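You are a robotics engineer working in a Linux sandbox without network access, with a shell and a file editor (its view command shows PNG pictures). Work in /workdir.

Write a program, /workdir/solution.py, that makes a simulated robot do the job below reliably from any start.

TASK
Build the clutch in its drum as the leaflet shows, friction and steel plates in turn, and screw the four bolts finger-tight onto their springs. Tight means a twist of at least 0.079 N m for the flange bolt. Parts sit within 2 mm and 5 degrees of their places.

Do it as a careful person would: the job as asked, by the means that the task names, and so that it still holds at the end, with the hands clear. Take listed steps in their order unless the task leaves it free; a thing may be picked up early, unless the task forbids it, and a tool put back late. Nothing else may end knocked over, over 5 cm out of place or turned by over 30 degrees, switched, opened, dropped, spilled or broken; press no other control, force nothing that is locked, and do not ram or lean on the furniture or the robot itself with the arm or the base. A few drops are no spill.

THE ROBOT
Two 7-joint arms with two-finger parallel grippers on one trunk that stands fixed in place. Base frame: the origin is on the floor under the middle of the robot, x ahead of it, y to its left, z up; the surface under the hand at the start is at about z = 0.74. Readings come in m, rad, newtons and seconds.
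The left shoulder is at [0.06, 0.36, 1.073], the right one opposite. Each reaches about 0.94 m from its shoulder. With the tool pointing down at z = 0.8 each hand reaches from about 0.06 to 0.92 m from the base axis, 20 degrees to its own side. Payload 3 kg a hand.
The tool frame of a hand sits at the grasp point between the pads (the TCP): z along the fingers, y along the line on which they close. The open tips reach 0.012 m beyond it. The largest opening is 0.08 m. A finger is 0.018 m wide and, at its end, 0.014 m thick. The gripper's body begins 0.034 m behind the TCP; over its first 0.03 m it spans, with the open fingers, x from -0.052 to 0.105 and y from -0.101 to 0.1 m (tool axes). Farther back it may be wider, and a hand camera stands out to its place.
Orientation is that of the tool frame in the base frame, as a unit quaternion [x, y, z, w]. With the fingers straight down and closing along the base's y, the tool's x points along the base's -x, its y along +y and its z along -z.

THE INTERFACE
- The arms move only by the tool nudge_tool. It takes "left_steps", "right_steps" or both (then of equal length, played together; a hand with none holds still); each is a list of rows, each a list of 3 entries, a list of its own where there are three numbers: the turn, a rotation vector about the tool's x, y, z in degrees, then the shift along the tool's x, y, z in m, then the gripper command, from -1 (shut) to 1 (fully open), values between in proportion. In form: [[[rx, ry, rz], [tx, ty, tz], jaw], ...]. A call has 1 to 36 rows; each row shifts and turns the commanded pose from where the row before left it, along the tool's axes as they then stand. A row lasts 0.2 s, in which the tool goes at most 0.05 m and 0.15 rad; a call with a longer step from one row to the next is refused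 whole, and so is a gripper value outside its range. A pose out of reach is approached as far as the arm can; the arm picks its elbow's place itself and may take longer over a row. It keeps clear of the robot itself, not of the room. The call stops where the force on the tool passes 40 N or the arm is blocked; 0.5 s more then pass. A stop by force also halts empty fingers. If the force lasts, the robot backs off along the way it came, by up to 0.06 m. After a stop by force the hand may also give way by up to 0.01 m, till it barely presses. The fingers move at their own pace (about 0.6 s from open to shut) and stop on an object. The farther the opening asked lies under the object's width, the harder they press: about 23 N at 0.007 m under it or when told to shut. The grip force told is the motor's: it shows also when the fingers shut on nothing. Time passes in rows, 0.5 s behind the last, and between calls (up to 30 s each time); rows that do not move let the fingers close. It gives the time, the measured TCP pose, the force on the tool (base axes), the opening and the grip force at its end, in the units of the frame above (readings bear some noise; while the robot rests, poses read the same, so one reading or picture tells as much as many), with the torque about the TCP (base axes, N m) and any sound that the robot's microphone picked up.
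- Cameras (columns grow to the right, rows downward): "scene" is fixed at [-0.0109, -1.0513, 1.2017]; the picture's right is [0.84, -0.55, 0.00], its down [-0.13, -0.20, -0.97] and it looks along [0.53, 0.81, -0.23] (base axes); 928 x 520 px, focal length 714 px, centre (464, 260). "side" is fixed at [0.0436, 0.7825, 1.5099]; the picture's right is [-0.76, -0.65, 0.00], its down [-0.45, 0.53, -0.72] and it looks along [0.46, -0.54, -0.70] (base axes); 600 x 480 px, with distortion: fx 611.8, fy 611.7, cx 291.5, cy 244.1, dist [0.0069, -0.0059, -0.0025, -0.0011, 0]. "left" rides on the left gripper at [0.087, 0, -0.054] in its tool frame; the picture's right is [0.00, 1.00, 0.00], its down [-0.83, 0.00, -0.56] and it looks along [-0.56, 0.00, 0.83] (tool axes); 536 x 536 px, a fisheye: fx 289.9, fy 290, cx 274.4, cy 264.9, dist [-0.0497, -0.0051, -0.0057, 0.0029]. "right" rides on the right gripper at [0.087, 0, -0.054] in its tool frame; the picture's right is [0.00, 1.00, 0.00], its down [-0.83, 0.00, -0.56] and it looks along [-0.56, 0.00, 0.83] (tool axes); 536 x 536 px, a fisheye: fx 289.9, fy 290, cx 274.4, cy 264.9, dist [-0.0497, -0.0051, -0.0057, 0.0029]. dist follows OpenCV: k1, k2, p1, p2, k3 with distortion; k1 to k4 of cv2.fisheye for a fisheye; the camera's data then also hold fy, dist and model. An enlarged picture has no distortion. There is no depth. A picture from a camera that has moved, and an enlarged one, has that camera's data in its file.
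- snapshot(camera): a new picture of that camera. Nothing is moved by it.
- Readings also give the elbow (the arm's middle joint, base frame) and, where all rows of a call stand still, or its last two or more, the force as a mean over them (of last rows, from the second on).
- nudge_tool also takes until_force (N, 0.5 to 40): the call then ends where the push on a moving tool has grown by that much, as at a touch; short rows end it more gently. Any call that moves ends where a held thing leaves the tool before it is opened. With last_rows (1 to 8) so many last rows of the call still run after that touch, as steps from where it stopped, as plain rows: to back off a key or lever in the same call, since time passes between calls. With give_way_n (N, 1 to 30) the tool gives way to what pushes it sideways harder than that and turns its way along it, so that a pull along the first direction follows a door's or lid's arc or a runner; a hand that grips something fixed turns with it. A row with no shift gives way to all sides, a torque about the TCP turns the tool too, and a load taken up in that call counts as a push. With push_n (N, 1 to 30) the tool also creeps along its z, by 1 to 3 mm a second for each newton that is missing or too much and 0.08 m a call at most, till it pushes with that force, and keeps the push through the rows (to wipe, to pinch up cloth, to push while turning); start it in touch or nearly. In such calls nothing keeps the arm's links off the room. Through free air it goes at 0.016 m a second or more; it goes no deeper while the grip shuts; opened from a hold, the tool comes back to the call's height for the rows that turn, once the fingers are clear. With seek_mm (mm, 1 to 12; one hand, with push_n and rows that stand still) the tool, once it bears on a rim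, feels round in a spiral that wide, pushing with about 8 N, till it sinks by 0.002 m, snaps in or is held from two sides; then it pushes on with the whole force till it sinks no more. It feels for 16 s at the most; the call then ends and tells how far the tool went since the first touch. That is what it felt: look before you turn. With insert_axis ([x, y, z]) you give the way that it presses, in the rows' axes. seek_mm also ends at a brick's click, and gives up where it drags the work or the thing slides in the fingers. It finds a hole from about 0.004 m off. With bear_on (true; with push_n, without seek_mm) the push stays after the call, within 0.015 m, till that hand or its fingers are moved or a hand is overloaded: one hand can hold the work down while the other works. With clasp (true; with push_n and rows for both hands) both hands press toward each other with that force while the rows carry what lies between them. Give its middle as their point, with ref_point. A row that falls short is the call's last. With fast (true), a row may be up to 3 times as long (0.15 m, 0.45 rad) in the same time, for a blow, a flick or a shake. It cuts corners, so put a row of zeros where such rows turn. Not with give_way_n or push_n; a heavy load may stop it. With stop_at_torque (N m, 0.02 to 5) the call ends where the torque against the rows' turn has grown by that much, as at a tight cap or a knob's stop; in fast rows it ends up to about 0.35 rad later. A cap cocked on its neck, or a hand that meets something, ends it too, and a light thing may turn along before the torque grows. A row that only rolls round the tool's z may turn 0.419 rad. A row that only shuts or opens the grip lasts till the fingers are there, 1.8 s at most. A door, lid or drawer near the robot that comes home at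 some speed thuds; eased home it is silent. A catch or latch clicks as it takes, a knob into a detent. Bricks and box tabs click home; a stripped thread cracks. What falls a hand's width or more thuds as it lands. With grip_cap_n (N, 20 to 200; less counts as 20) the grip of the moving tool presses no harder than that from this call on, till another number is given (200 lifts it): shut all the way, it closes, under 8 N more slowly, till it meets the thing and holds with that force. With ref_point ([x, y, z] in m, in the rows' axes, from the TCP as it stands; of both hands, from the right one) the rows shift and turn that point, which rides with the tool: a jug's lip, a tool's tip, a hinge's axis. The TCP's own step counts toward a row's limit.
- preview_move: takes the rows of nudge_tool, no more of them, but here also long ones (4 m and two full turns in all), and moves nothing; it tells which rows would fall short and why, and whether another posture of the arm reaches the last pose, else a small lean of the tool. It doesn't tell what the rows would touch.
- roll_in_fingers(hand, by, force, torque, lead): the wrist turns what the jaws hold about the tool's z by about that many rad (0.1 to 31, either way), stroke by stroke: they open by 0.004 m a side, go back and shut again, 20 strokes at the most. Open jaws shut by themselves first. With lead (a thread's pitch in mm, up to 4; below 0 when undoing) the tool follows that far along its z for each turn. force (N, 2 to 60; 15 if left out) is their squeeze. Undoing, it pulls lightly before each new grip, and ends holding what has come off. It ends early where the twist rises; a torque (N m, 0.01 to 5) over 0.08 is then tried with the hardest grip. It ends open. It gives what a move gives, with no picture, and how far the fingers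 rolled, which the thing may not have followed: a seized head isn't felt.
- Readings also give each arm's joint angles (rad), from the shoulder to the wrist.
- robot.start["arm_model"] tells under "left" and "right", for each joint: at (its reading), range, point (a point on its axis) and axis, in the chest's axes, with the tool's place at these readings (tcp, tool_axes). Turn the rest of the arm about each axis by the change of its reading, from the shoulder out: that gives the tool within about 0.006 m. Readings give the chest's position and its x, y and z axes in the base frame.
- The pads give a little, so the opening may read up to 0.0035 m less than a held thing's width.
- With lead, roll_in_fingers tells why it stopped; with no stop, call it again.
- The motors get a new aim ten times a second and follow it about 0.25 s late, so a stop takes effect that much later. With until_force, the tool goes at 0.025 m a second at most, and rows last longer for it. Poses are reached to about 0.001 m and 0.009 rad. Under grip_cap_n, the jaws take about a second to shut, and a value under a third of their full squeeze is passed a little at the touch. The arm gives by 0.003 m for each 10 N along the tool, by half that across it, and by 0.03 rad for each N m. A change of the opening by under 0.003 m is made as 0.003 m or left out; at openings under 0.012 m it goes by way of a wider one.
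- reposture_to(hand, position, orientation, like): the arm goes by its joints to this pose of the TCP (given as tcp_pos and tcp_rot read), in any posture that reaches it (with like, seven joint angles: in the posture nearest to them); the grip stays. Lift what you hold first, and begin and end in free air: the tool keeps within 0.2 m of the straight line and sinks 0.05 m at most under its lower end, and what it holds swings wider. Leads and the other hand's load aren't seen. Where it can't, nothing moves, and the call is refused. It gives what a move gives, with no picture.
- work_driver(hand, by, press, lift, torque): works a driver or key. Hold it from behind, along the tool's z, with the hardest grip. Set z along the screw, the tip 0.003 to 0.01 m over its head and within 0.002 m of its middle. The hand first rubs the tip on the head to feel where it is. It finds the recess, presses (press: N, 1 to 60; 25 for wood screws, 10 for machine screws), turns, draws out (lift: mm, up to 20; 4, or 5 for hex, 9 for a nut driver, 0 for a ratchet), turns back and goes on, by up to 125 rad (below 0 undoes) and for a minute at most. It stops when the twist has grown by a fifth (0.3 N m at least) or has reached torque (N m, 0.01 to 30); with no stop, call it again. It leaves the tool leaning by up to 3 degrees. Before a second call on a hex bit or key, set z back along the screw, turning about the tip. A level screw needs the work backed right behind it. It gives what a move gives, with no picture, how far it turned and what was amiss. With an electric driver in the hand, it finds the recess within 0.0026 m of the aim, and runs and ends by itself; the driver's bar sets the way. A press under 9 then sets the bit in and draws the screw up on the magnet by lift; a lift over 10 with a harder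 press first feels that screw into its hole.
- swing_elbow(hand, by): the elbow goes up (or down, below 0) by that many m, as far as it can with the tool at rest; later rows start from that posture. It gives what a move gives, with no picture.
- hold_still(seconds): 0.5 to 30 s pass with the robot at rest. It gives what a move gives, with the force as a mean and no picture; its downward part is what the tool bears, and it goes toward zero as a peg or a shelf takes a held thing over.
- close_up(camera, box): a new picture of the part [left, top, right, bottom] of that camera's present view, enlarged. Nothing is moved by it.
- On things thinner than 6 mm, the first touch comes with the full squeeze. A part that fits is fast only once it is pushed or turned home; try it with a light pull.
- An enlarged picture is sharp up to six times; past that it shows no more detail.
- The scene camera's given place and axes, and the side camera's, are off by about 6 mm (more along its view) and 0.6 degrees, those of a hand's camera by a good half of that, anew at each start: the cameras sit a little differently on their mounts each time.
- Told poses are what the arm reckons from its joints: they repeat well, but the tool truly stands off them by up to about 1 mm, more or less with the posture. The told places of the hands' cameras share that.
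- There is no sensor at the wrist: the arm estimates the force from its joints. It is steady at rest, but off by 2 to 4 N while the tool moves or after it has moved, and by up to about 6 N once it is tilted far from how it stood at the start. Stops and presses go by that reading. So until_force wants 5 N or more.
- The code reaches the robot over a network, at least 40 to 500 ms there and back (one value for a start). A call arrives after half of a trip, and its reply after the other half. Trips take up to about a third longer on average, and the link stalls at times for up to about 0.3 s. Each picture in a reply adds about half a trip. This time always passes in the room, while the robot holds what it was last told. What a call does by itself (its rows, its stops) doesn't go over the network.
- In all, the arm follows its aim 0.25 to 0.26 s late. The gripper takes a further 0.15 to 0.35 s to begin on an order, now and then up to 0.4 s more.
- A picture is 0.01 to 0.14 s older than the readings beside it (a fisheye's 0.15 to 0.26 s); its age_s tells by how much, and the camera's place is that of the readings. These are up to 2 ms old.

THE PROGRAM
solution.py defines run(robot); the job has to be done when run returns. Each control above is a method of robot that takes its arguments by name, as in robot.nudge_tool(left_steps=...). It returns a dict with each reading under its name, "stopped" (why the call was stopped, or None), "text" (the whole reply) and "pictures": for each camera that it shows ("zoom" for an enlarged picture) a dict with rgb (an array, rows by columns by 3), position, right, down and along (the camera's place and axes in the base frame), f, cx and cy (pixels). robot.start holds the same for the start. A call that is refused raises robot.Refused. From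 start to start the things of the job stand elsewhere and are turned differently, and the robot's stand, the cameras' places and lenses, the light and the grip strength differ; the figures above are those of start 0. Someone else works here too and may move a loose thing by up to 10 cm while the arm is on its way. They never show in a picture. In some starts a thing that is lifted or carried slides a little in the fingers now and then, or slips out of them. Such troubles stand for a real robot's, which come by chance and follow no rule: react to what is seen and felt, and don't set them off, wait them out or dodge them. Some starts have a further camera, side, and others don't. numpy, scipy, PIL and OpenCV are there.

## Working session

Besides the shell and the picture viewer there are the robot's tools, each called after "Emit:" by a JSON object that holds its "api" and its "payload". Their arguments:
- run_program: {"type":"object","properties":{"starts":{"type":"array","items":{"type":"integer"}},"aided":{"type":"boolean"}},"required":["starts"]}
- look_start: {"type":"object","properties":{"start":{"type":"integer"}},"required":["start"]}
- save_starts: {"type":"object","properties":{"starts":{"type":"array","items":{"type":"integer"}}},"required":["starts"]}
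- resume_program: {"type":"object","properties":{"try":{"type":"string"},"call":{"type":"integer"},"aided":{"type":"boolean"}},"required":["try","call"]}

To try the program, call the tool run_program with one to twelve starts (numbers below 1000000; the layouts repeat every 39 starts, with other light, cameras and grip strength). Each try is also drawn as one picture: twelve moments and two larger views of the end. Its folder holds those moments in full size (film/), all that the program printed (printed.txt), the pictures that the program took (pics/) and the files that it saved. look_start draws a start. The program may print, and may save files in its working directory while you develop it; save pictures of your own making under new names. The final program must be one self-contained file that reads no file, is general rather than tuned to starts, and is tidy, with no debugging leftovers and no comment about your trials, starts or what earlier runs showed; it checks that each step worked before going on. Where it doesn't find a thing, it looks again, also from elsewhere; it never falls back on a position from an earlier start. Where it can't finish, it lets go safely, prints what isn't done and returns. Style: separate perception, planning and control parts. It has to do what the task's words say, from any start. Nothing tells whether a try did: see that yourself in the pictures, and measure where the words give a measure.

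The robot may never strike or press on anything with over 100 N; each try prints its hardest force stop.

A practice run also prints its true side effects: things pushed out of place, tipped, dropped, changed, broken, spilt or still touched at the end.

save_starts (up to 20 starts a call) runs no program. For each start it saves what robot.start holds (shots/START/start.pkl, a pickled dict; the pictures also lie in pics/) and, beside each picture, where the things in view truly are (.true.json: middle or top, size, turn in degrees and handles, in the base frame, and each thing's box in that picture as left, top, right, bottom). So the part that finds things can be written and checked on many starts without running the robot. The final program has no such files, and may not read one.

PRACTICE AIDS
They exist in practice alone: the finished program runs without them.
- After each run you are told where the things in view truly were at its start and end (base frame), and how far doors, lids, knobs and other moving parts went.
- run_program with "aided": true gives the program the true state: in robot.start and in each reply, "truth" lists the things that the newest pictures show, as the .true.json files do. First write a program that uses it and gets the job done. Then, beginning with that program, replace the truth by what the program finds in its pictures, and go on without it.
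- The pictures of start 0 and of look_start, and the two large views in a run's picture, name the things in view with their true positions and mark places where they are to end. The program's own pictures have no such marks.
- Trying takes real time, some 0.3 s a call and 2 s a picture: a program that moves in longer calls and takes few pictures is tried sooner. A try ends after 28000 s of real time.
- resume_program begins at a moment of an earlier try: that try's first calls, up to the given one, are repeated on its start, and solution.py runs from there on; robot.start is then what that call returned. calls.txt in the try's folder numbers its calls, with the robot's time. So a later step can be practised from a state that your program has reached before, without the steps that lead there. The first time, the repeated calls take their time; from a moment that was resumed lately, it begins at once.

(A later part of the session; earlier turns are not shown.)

View /tmp/m.png

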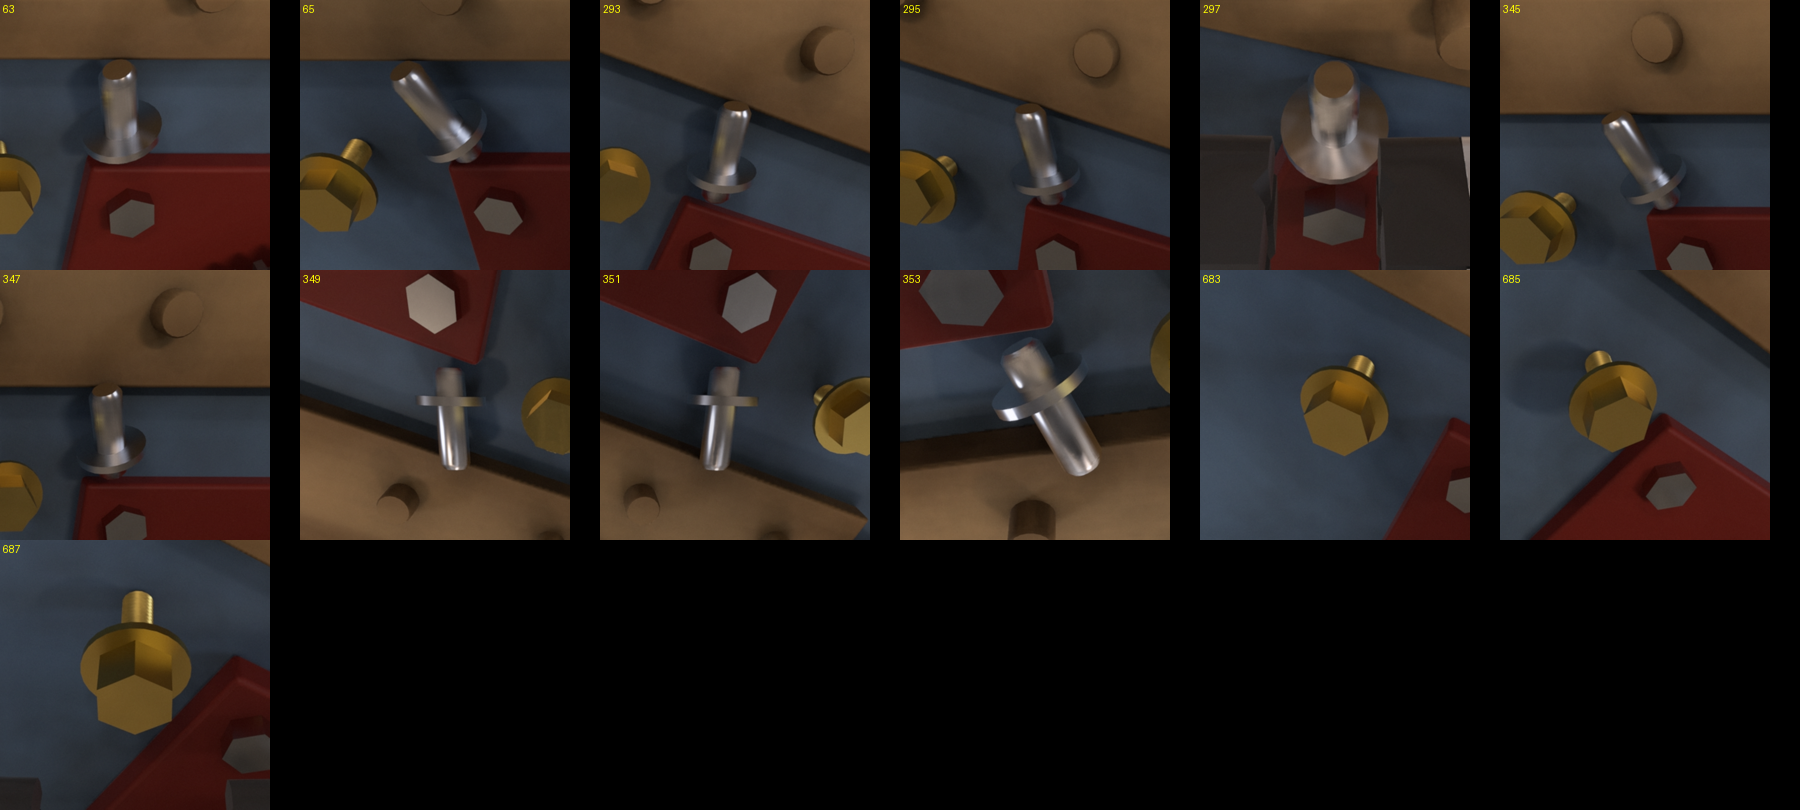

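```bash
cd /workdir; for r in runs/03[0-5]_*; do echo "$r $(wc -l < $r/calls.txt) first $(find $r -type f -printf '%TH:%TM\n' | sort | head -1) last $(find $r -type f -printf '%TH:%TM\n' | sort | tail -1) pics $(ls $r/pics/*.png | wc -l)"; done; stat -c '%y %n' solution.py; df -h /workdir | tail -1; ls runs | cut -d_ -f1 | uniq -c | tail -18 | tr '\n' ';'
```

```text
runs/030_start134 649 first 00:00 last 14:14 pics 188
runs/030_start62 685 first 00:00 last 14:09 pics 210
runs/030_start64 638 first 00:00 last 14:13 pics 185
runs/030_start66 561 first 00:00 last 14:04 pics 157
runs/030_start67 614 first 00:00 last 14:04 pics 188
runs/030_start69 570 first 00:00 last 14:09 pics 158
runs/030_start73 622 first 00:00 last 14:07 pics 180
runs/030_start74 630 first 00:00 last 14:08 pics 187
runs/031_start11822 810 first 00:00 last 15:39 pics 254
runs/031_start15766 655 first 00:00 last 15:27 pics 188
runs/031_start19732 670 first 00:00 last 15:28 pics 194
runs/031_start23672 611 first 00:00 last 15:28 pics 186
runs/031_start27573 554 first 00:00 last 15:18 pics 155
runs/031_start31514 600 first 00:00 last 15:29 pics 163
runs/031_start3942 901 first 00:00 last 15:40 pics 301
runs/031_start7882 746 first 00:00 last 15:40 pics 230
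runs/032_start129994 692 first 00:00 last 17:07 pics 201
runs/032_start173324 799 first 00:00 last 17:03 pics 280
runs/032_start216654 600 first 00:00 last 16:57 pics 166
runs/032_start259985 1191 first 00:00 last 18:10 pics 452
runs/032_start303315 680 first 00:00 last 17:01 pics 216
runs/032_start346645 858 first 00:00 last 17:19 pics 288
runs/032_start43330 665 first 00:00 last 17:10 pics 171
runs/032_start86664 567 first 00:00 last 16:54 pics 153
runs/033_start259985 299 first 00:00 last 18:34 pics 2
runs/034_start259985 352 first 00:00 last 18:41 pics 0
runs/035_start259985 728 first 00:00 last 20:19 pics 204
runs/035_start390011 813 first 00:00 last 20:29 pics 244
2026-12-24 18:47:35.595884755 +0000 solution.py
/dev/vda        252G   15G   67G  19% /
     12 018;      1 019;      1 020;      8 021;      8 022;      3 023;      8 024;      1 025;      7 026;      8 027;      6 028;      8 029;      8 030;      8 031;      8 032;      1 033;      1 034;      2 035;ls: cannot access 'runs/034_start259985/pics/*.png': No such file or directory
```

Emit:
{"api": "run_program", "payload": {"starts": [433343,476673,520003,563334,606664,649994,693324,736654]}}

```text
start 433343: the program ran to its end; ended at 1989 s after 546 calls; force stops 0; side effects: none; picture: runs/036_start433343/film.png
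truly, at the start (base frame, m): splined hub middle [0.581, 0.194, 0.763], turned -90.0 degrees; brown friction plate middle [0.599, 0.337, 0.758], turned -90.0 degrees; steel plate middle [0.606, -0.134, 0.758], turned -85.0 degrees; brown friction plate middle [0.6, 0.485, 0.758], turned -76.0 degrees; steel plate middle [0.606, -0.275, 0.758], turned -75.0 degrees; brown friction plate middle [0.751, 0.336, 0.758], turned -62.0 degrees; steel plate middle [0.758, -0.134, 0.758], turned -65.0 degrees; brown friction plate middle [0.752, 0.484, 0.758], turned -48.0 degrees; webbed pressure plate middle [0.817, -0.298, 0.76], turned 178.0 degrees; lifter pin middle [0.775, 0.175, 0.761], turned -43.0 degrees; blue spring middle [0.661, 0.219, 0.753], turned -72.0 degrees; blue spring middle [0.458, -0.057, 0.753], turned 167.0 degrees; blue spring middle [0.695, -0.012, 0.753], turned 41.0 degrees; blue spring middle [0.705, 0.029, 0.761], turned -1.0 degrees; flange bolt middle [0.811, 0.005, 0.754], turned 151.0 degrees; flange bolt middle [0.489, 0.357, 0.754], turned 84.0 degrees
truly, at the end (base frame, m): splined hub middle [0.747, 0.1, 0.797], turned -90.0 degrees; brown friction plate middle [0.747, 0.1, 0.779], turned 0.0 degrees; steel plate middle [0.747, 0.1, 0.782], turned -1.0 degrees; brown friction plate middle [0.747, 0.1, 0.788], turned 0.0 degrees; steel plate middle [0.747, 0.1, 0.791], turned 0.0 degrees; brown friction plate middle [0.747, 0.1, 0.793], turned -135.0 degrees; steel plate middle [0.747, 0.1, 0.786], turned -59.0 degrees; brown friction plate middle [0.747, 0.101, 0.784], turned -135.0 degrees; webbed pressure plate middle [0.747, 0.1, 0.806], turned 179.0 degrees; lifter pin middle [0.747, 0.1, 0.804], turned -102.0 degrees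; blue spring middle [0.728, 0.119, 0.817], turned -132.0 degrees; blue spring middle [0.727, 0.081, 0.817], turned 167.0 degrees; blue spring middle [0.766, 0.119, 0.817], turned 10.0 degrees; blue spring middle [0.766, 0.081, 0.817], turned 160.0 degrees; flange bolt middle [0.766, 0.119, 0.826], turned 19.0 degrees; flange bolt middle [0.728, 0.119, 0.826], turned -18.0 degrees
The clutch is built and its four bolts are tight.

start 476673: the program ran to its end; ended at 2336 s after 624 calls; force stops 0; side effects: none; picture: runs/036_start476673/film.png
truly, at the start (base frame, m): splined hub middle [0.555, 0.184, 0.763], turned -84.0 degrees; brown friction plate middle [0.644, 0.339, 0.758], turned -83.0 degrees; steel plate middle [0.639, -0.162, 0.758], turned -84.0 degrees; brown friction plate middle [0.626, 0.486, 0.758], turned -69.0 degrees; steel plate middle [0.642, -0.302, 0.758], turned -74.0 degrees; brown friction plate middle [0.795, 0.358, 0.758], turned -55.0 degrees; steel plate middle [0.791, -0.158, 0.758], turned -64.0 degrees; brown friction plate middle [0.777, 0.505, 0.758], turned -41.0 degrees; webbed pressure plate middle [0.797, -0.368, 0.76], turned -29.0 degrees; lifter pin middle [0.586, 0.051, 0.762], turned -15.0 degrees; blue spring middle [0.544, 0.058, 0.753], turned -33.0 degrees; blue spring middle [0.854, -0.038, 0.753], turned -158.0 degrees; blue spring middle [0.558, -0.049, 0.748], turned 155.0 degrees; blue spring middle [0.5, 0.073, 0.753], turned -179.0 degrees; flange bolt middle [0.773, 0.003, 0.754], turned -178.0 degrees; flange bolt middle [0.845, 0.166, 0.762], turned -34.0 degrees
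truly, at the end (base frame, m): splined hub middle [0.797, 0.1, 0.797], turned -91.0 degrees; brown friction plate middle [0.797, 0.1, 0.779], turned 0.0 degrees; steel plate middle [0.796, 0.101, 0.782], turned -90.0 degrees; brown friction plate middle [0.797, 0.1, 0.788], turned -90.0 degrees; steel plate middle [0.797, 0.1, 0.791], turned 180.0 degrees; brown friction plate middle [0.797, 0.1, 0.793], turned -90.0 degrees; steel plate middle [0.797, 0.1, 0.786], turned -60.0 degrees; brown friction plate middle [0.797, 0.1, 0.784], turned -135.0 degrees; webbed pressure plate middle [0.797, 0.1, 0.806], turned -1.0 degrees; lifter pin middle [0.797, 0.1, 0.804], turned 63.0 degrees; blue spring middle [0.778, 0.081, 0.817], turned -38.0 degrees; blue spring middle [0.815, 0.08, 0.817], turned -155.0 degrees; blue spring middle [0.816, 0.119, 0.817], turned 70.0 degrees; blue spring middle [0.778, 0.119, 0.817], turned 177.0 degrees; flange bolt middle [0.816, 0.119, 0.826], turned 101.0 degrees; flange bolt middle [0.816, 0.081, 0.826], turned -47.0 degrees
The clutch is built and its four bolts are tight.

start 520003: the program ran to its end; ended at 1950 s after 554 calls; force stops 0; side effects: none; picture: runs/036_start520003/film.png
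truly, at the start (base frame, m): splined hub middle [0.444, 0.236, 0.763], turned -5.0 degrees; brown friction plate middle [0.592, 0.478, 0.758], turned -96.0 degrees; steel plate middle [0.602, -0.04, 0.758], turned -88.0 degrees; brown friction plate middle [0.608, 0.625, 0.758], turned -82.0 degrees; steel plate middle [0.593, -0.18, 0.758], turned -78.0 degrees; brown friction plate middle [0.743, 0.461, 0.758], turned -68.0 degrees; steel plate middle [0.753, -0.049, 0.758], turned -69.0 degrees; brown friction plate middle [0.759, 0.608, 0.758], turned -54.0 degrees; webbed pressure plate middle [0.798, -0.251, 0.758], turned 1.0 degrees; lifter pin middle [0.631, 0.063, 0.762], turned 96.0 degrees; blue spring middle [0.476, 0.062, 0.753], turned 60.0 degrees; blue spring middle [0.748, 0.066, 0.753], turned -155.0 degrees; blue spring middle [0.553, 0.238, 0.753], turned 25.0 degrees; blue spring middle [0.793, 0.067, 0.753], turned -65.0 degrees; flange bolt middle [0.785, 0.125, 0.762], turned -147.0 degrees; flange bolt middle [0.684, 0.106, 0.754], turned -79.0 degrees
truly, at the end (base frame, m): splined hub middle [0.747, 0.201, 0.797], turned -90.0 degrees; brown friction plate middle [0.747, 0.2, 0.779], turned -180.0 degrees; steel plate middle [0.747, 0.201, 0.782], turned 0.0 degrees; brown friction plate middle [0.747, 0.2, 0.788], turned -180.0 degrees; steel plate middle [0.747, 0.2, 0.791], turned 0.0 degrees; brown friction plate middle [0.747, 0.2, 0.793], turned -135.0 degrees; steel plate middle [0.747, 0.2, 0.786], turned 30.0 degrees; brown friction plate middle [0.747, 0.201, 0.784], turned -135.0 degrees; webbed pressure plate middle [0.746, 0.2, 0.806], turned -1.0 degrees; lifter pin middle [0.747, 0.2, 0.804], turned 95.0 degrees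; blue spring middle [0.727, 0.182, 0.817], turned 57.0 degrees; blue spring middle [0.766, 0.22, 0.817], turned -98.0 degrees; blue spring middle [0.727, 0.22, 0.817], turned 24.0 degrees; blue spring middle [0.765, 0.181, 0.817], turned -37.0 degrees; flange bolt middle [0.766, 0.22, 0.826], turned 34.0 degrees; flange bolt middle [0.727, 0.182, 0.826], turned 179.0 degrees
The clutch is built and its four bolts are tight.

start 563334: the program ran to its end; ended at 2105 s after 633 calls; force stops 0; side effects: none; picture: runs/036_start563334/film.png
truly, at the start (base frame, m): splined hub middle [0.485, 0.219, 0.763], turned -100.0 degrees; brown friction plate middle [0.589, 0.444, 0.758], turned -89.0 degrees; steel plate middle [0.613, -0.061, 0.758], turned -83.0 degrees; brown friction plate middle [0.588, 0.592, 0.758], turned -75.0 degrees; steel plate middle [0.618, -0.202, 0.758], turned -73.0 degrees; brown friction plate middle [0.741, 0.446, 0.758], turned -61.0 degrees; steel plate middle [0.765, -0.056, 0.758], turned -63.0 degrees; brown friction plate middle [0.74, 0.594, 0.758], turned -47.0 degrees; webbed pressure plate middle [0.802, -0.24, 0.76], turned -119.0 degrees; lifter pin middle [0.756, 0.276, 0.761], turned 28.0 degrees; blue spring middle [0.843, 0.084, 0.753], turned 42.0 degrees; blue spring middle [0.74, 0.08, 0.753], turned -30.0 degrees; blue spring middle [0.638, 0.267, 0.753], turned -93.0 degrees; blue spring middle [0.623, 0.305, 0.753], turned 89.0 degrees; flange bolt middle [0.527, 0.047, 0.754], turned 81.0 degrees; flange bolt middle [0.783, 0.08, 0.754], turned -39.0 degrees
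truly, at the end (base frame, m): splined hub middle [0.797, 0.201, 0.797], turned -89.0 degrees; brown friction plate middle [0.797, 0.2, 0.779], turned 0.0 degrees; steel plate middle [0.797, 0.201, 0.782], turned 0.0 degrees; brown friction plate middle [0.797, 0.201, 0.793], turned 0.0 degrees; steel plate middle [0.797, 0.2, 0.791], turned 31.0 degrees; brown friction plate middle [0.797, 0.2, 0.784], turned -90.0 degrees; steel plate middle [0.797, 0.2, 0.786], turned 30.0 degrees; brown friction plate middle [0.797, 0.201, 0.788], turned -135.0 degrees; webbed pressure plate middle [0.797, 0.2, 0.806], turned -90.0 degrees; lifter pin middle [0.797, 0.2, 0.804], turned 89.0 degrees; blue spring middle [0.817, 0.182, 0.817], turned 69.0 degrees; blue spring middle [0.816, 0.22, 0.817], turned -53.0 degrees; blue spring middle [0.778, 0.219, 0.817], turned -62.0 degrees; blue spring middle [0.779, 0.181, 0.817], turned 68.0 degrees; flange bolt middle [0.817, 0.182, 0.826], turned 56.0 degrees; flange bolt middle [0.816, 0.22, 0.826], turned -143.0 degrees
Setback: a part slipped out of the left hand.
The clutch is built and its four bolts are tight.

start 606664: the program ran to its end; ended at 2789 s after 781 calls; force stops 0; side effects: none; picture: runs/036_start606664/film.png
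truly, at the start (base frame, m): splined hub middle [0.593, 0.235, 0.763], turned -87.0 degrees; brown friction plate middle [0.652, 0.403, 0.758], turned -86.0 degrees; steel plate middle [0.644, -0.076, 0.758], turned -86.0 degrees; brown friction plate middle [0.642, 0.551, 0.758], turned -72.0 degrees; steel plate middle [0.641, -0.217, 0.758], turned -76.0 degrees; brown friction plate middle [0.803, 0.413, 0.758], turned -58.0 degrees; steel plate middle [0.796, -0.079, 0.758], turned -66.0 degrees; brown friction plate middle [0.794, 0.56, 0.758], turned -44.0 degrees; webbed pressure plate middle [0.793, -0.22, 0.76], turned -71.0 degrees; lifter pin middle [0.737, 0.266, 0.753], turned -136.0 degrees; blue spring middle [0.478, 0.257, 0.753], turned -20.0 degrees; blue spring middle [0.504, 0.296, 0.753], turned -110.0 degrees; blue spring middle [0.75, 0.044, 0.748], turned -4.0 degrees; blue spring middle [0.556, 0.034, 0.762], turned 94.0 degrees; flange bolt middle [0.841, 0.238, 0.754], turned 163.0 degrees; flange bolt middle [0.525, -0.045, 0.754], turned 125.0 degrees
truly, at the end (base frame, m): splined hub middle [0.797, 0.15, 0.797], turned -90.0 degrees; brown friction plate middle [0.797, 0.15, 0.779], turned -90.0 degrees; steel plate middle [0.797, 0.15, 0.782], turned 0.0 degrees; brown friction plate middle [0.797, 0.15, 0.788], turned 0.0 degrees; steel plate middle [0.796, 0.15, 0.786], turned 0.0 degrees; brown friction plate middle [0.797, 0.15, 0.793], turned -135.0 degrees; steel plate middle [0.797, 0.15, 0.791], turned 30.0 degrees; brown friction plate middle [0.797, 0.15, 0.784], turned 135.0 degrees; webbed pressure plate middle [0.797, 0.15, 0.806], turned -90.0 degrees; lifter pin middle [0.797, 0.15, 0.804], turned -90.0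 degrees; blue spring middle [0.777, 0.131, 0.817], turned -21.0 degrees; blue spring middle [0.815, 0.13, 0.817], turned 19.0 degrees; blue spring middle [0.778, 0.169, 0.817], turned -120.0 degrees; blue spring middle [0.816, 0.169, 0.817], turned 73.0 degrees; flange bolt middle [0.816, 0.169, 0.826], turned -31.0 degrees; flange bolt middle [0.816, 0.131, 0.826], turned 139.0 degrees
Setback: a part slipped out of the left hand.
Setback: a part slipped out of the left hand.
The clutch is built and its four bolts are tight.

start 649994: the program ran to its end; ended at 3075 s after 1089 calls; force stops 0; side effects: none; picture: runs/036_start649994/film.png
truly, at the start (base frame, m): splined hub middle [0.675, 0.275, 0.763], turned -78.0 degrees; brown friction plate middle [0.619, 0.489, 0.758], turned -107.0 degrees; steel plate middle [0.704, -0.039, 0.758], turned -85.0 degrees; brown friction plate middle [0.662, 0.63, 0.758], turned -93.0 degrees; steel plate middle [0.705, -0.18, 0.758], turned -75.0 degrees; brown friction plate middle [0.764, 0.444, 0.758], turned -79.0 degrees; steel plate middle [0.856, -0.039, 0.758], turned -65.0 degrees; brown friction plate middle [0.807, 0.586, 0.758], turned -65.0 degrees; webbed pressure plate middle [0.851, -0.231, 0.76], turned 95.0 degrees; lifter pin middle [0.561, 0.247, 0.753], turned 33.0 degrees; blue spring middle [0.473, 0.062, 0.753], turned 177.0 degrees; blue spring middle [0.861, 0.085, 0.753], turned 9.0 degrees; blue spring middle [0.546, 0.11, 0.753], turned -90.0 degrees; blue spring middle [0.912, 0.327, 0.753], turned -144.0 degrees; flange bolt middle [0.585, -0.134, 0.754], turned 130.0 degrees; flange bolt middle [0.71, 0.155, 0.763], turned 28.0 degrees
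truly, at the end (base frame, m): splined hub middle [0.847, 0.2, 0.797], turned -90.0 degrees; brown friction plate middle [0.847, 0.2, 0.779], turned 90.0 degrees; steel plate middle [0.847, 0.2, 0.782], turned -90.0 degrees; brown friction plate middle [0.847, 0.2, 0.788], turned -180.0 degrees; steel plate middle [0.847, 0.2, 0.786], turned 0.0 degrees; brown friction plate middle [0.847, 0.2, 0.793], turned -45.0 degrees; steel plate middle [0.846, 0.2, 0.79], turned -60.0 degrees; brown friction plate middle [0.847, 0.2, 0.784], turned -45.0 degrees; webbed pressure plate middle [0.847, 0.2, 0.806], turned -91.0 degrees; lifter pin middle [0.847, 0.201, 0.804], turned 118.0 degrees; blue spring middle [0.828, 0.22, 0.817], turned 176.0 degrees; blue spring middle [0.865, 0.181, 0.817], turned 20.0 degrees; blue spring middle [0.827, 0.182, 0.817], turned -93.0 degrees; blue spring middle [0.866, 0.219, 0.817], turned -159.0 degrees; flange bolt middle [0.866, 0.219, 0.826], turned -76.0 degrees; flange bolt middle [0.866, 0.181, 0.826], turned 51.0 degrees
Setback: a part slipped out of the left hand.
Setback: a part slipped out of the left hand.
Setback: a part slipped out of the left hand.
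Setback: a part slipped out of the left hand.
Setback: no hand can look at the lifter pin.
Setback: a part slipped out of the left hand.
Setback: the fingers did not close on the bolt.
Setback: the bolt has moved.
The clutch is built and its four bolts are tight.

start 693324: the program ran to its end; ended at 2516 s after 763 calls; force stops 0; side effects: none; picture: runs/036_start693324/film.png
truly, at the start (base frame, m): splined hub middle [0.624, 0.227, 0.763], turned -89.0 degrees; brown friction plate middle [0.639, 0.403, 0.758], turned -86.0 degrees; steel plate middle [0.635, -0.091, 0.758], turned -88.0 degrees; brown friction plate middle [0.629, 0.551, 0.758], turned -72.0 degrees; steel plate middle [0.628, -0.232, 0.758], turned -78.0 degrees; brown friction plate middle [0.79, 0.414, 0.758], turned -58.0 degrees; steel plate middle [0.787, -0.099, 0.758], turned -68.0 degrees; brown friction plate middle [0.78, 0.562, 0.758], turned -44.0 degrees; webbed pressure plate middle [0.826, -0.306, 0.758], turned -9.0 degrees; lifter pin middle [0.669, 0.019, 0.762], turned 171.0 degrees; blue spring middle [0.523, 0.289, 0.753], turned 61.0 degrees; blue spring middle [0.489, 0.171, 0.753], turned 144.0 degrees; blue spring middle [0.787, 0.012, 0.753], turned -141.0 degrees; blue spring middle [0.724, 0.198, 0.761], turned -125.0 degrees; flange bolt middle [0.52, -0.093, 0.754], turned -18.0 degrees; flange bolt middle [0.525, 0.08, 0.754], turned -49.0 degrees
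truly, at the end (base frame, m): splined hub middle [0.797, 0.151, 0.797], turned -90.0 degrees; brown friction plate middle [0.797, 0.15, 0.779], turned 0.0 degrees; steel plate middle [0.797, 0.151, 0.782], turned 0.0 degrees; brown friction plate middle [0.797, 0.151, 0.788], turned -135.0 degrees; steel plate middle [0.797, 0.151, 0.786], turned 0.0 degrees; brown friction plate middle [0.797, 0.151, 0.793], turned -90.0 degrees; steel plate middle [0.797, 0.151, 0.79], turned 30.0 degrees; brown friction plate middle [0.797, 0.15, 0.784], turned -135.0 degrees; webbed pressure plate middle [0.796, 0.151, 0.806], turned 0.0 degrees; lifter pin middle [0.797, 0.15, 0.804], turned 176.0 degrees; blue spring middle [0.778, 0.169, 0.817], turned 59.0 degrees; blue spring middle [0.778, 0.132, 0.817], turned 84.0 degrees; blue spring middle [0.816, 0.132, 0.817], turned -92.0 degrees; blue spring middle [0.816, 0.169, 0.817], turned -58.0 degrees; flange bolt middle [0.778, 0.132, 0.826], turned 1.0 degrees; flange bolt middle [0.778, 0.17, 0.826], turned -133.0 degrees
Setback: a part slipped out of the left hand.
Setback: a part slipped out of the left hand.
Setback: the bolt has moved.
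The clutch is built and its four bolts are tight.

start 736654: the program ran to its end; ended at 2297 s after 649 calls; force stops 0; side effects: none; picture: runs/036_start736654/film.png
truly, at the start (base frame, m): splined hub middle [0.637, 0.256, 0.763], turned -86.0 degrees; brown friction plate middle [0.653, 0.406, 0.758], turned -87.0 degrees; steel plate middle [0.651, -0.097, 0.758], turned -85.0 degrees; brown friction plate middle [0.645, 0.554, 0.758], turned -73.0 degrees; steel plate middle [0.651, -0.237, 0.758], turned -75.0 degrees; brown friction plate middle [0.805, 0.414, 0.758], turned -59.0 degrees; steel plate middle [0.803, -0.097, 0.758], turned -65.0 degrees; brown friction plate middle [0.797, 0.562, 0.758], turned -45.0 degrees; webbed pressure plate middle [0.891, -0.248, 0.759], turned 83.0 degrees; lifter pin middle [0.497, 0.111, 0.753], turned -129.0 degrees; blue spring middle [0.445, 0.078, 0.753], turned 32.0 degrees; blue spring middle [0.526, 0.277, 0.753], turned 120.0 degrees; blue spring middle [0.773, 0.074, 0.761], turned -99.0 degrees; blue spring middle [0.542, 0.216, 0.753], turned -7.0 degrees; flange bolt middle [0.494, 0.043, 0.754], turned -16.0 degrees; flange bolt middle [0.741, 0.248, 0.754], turned 176.0 degrees
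truly, at the end (base frame, m): splined hub middle [0.797, 0.15, 0.797], turned -89.0 degrees; brown friction plate middle [0.797, 0.15, 0.779], turned 0.0 degrees; steel plate middle [0.797, 0.15, 0.782], turned 1.0 degrees; brown friction plate middle [0.797, 0.15, 0.788], turned 1.0 degrees; steel plate middle [0.797, 0.15, 0.786], turned 1.0 degrees; brown friction plate middle [0.797, 0.15, 0.793], turned -134.0 degrees; steel plate middle [0.797, 0.15, 0.791], turned 31.0 degrees; brown friction plate middle [0.797, 0.15, 0.784], turned -134.0 degrees; webbed pressure plate middle [0.797, 0.15, 0.806], turned -90.0 degrees; lifter pin middle [0.797, 0.15, 0.804], turned -127.0 degrees; blue spring middle [0.816, 0.169, 0.817], turned 35.0 degrees; blue spring middle [0.778, 0.169, 0.817], turned 120.0 degrees; blue spring middle [0.816, 0.131, 0.817], turned -150.0 degrees; blue spring middle [0.778, 0.131, 0.817], turned -9.0 degrees; flange bolt middle [0.816, 0.131, 0.826], turned -6.0 degrees; flange bolt middle [0.778, 0.131, 0.826], turned -179.0 degrees
Setback: a part slipped out of the right hand.
The clutch is built and its four bolts are tight.
```

```bash
cd /workdir; for r in runs/03[56]_*; do cmp $r/solution.py solution.py; done; python dev/lint.py | head -2; cat runs/03[56]_*/printed.txt | sed 's/\.\([ST]\)/.\n\1/g' | sort | uniq -c; grep -l slipped runs/03[56]_*/printed.txt | wc -l; ls runs/036_start433343/film; python - <<'E'
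import json,glob,os,numpy as np
from PIL import Image,ImageDraw
W=Image.new('RGB',(5*380,4*330))
for i,d in enumerate(sorted(glob.glob('runs/03[56]_*'))):
    fs=sorted(glob.glob(d+'/pics/*_zoom.png'),key=lambda f:int(os.path.basename(f).split('_')[0]))
    for k,f in enumerate((fs[-3],fs[-1])):
        im=Image.open(f).convert('RGB'); im.thumbnail((380,330)); ImageDraw.Draw(im).text((3,3),d[5:],fill=(255,255,0)); W.paste(im,(i%5*380,(i//5*2+k)*330))
W.save('/tmp/m.png')
E
```

```text
unused global run
long lines Counter()
     11 Setback: a part slipped out of the left hand.
      1 Setback: a part slipped out of the right hand.
      1 Setback: no hand can look at the lifter pin.
      2 Setback: the bolt has moved.
      2 Setback: the fingers did not close on the bolt.
      1 Setback: the fingers met something on their way to the lifter pin.
     10 The clutch is built and its four bolts are tight.
6
00_0s.png
01_37s.png
02_133s.png
03_187s.png
04_262s.png
05_412s.png
06_581s.png
07_900s.png
08_1110s.png
09_1349s.png
10_1743s.png
11_1989s.png
```

View /tmp/m.png

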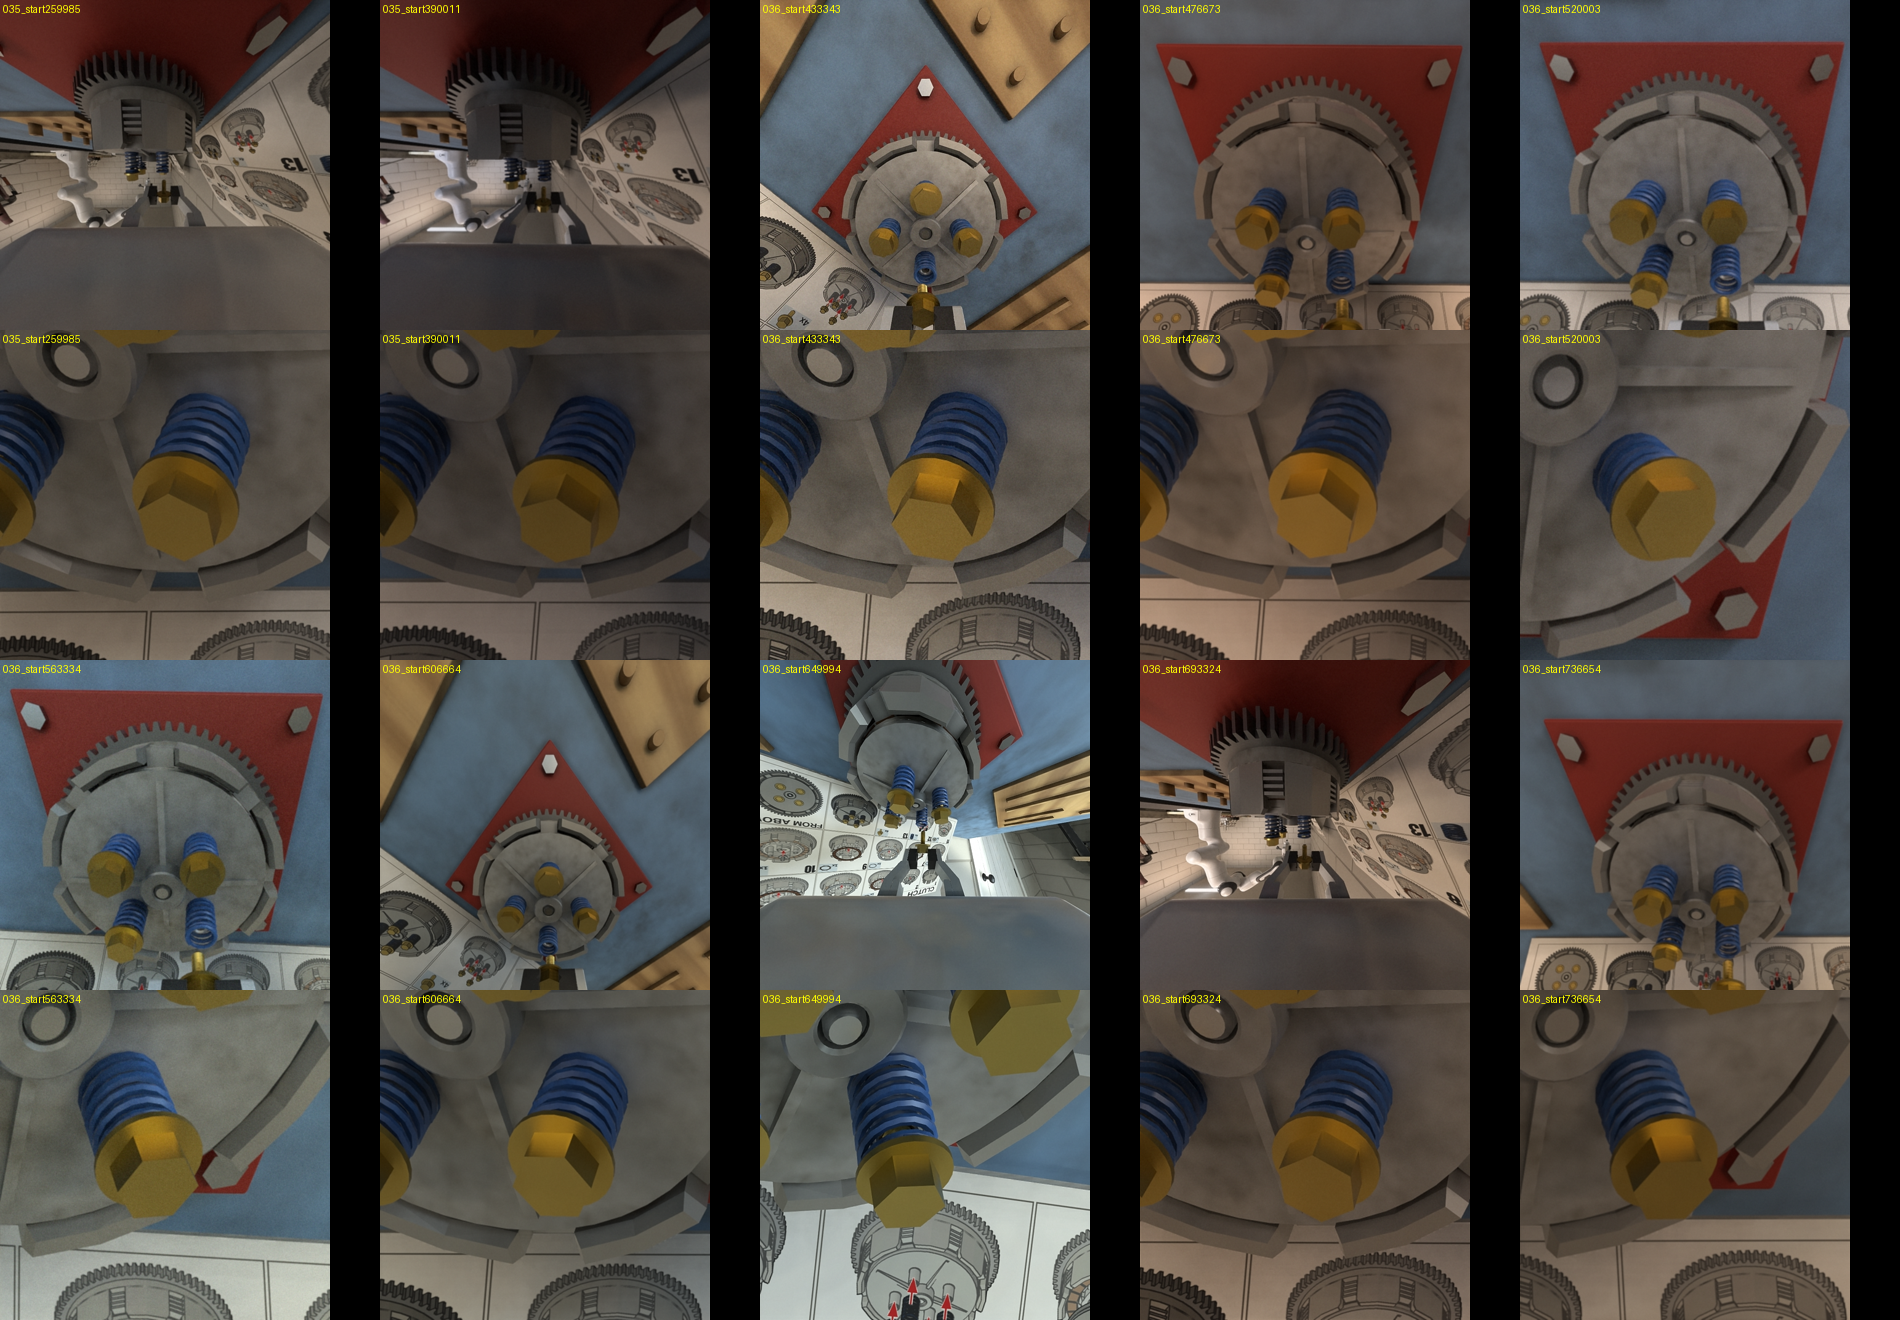

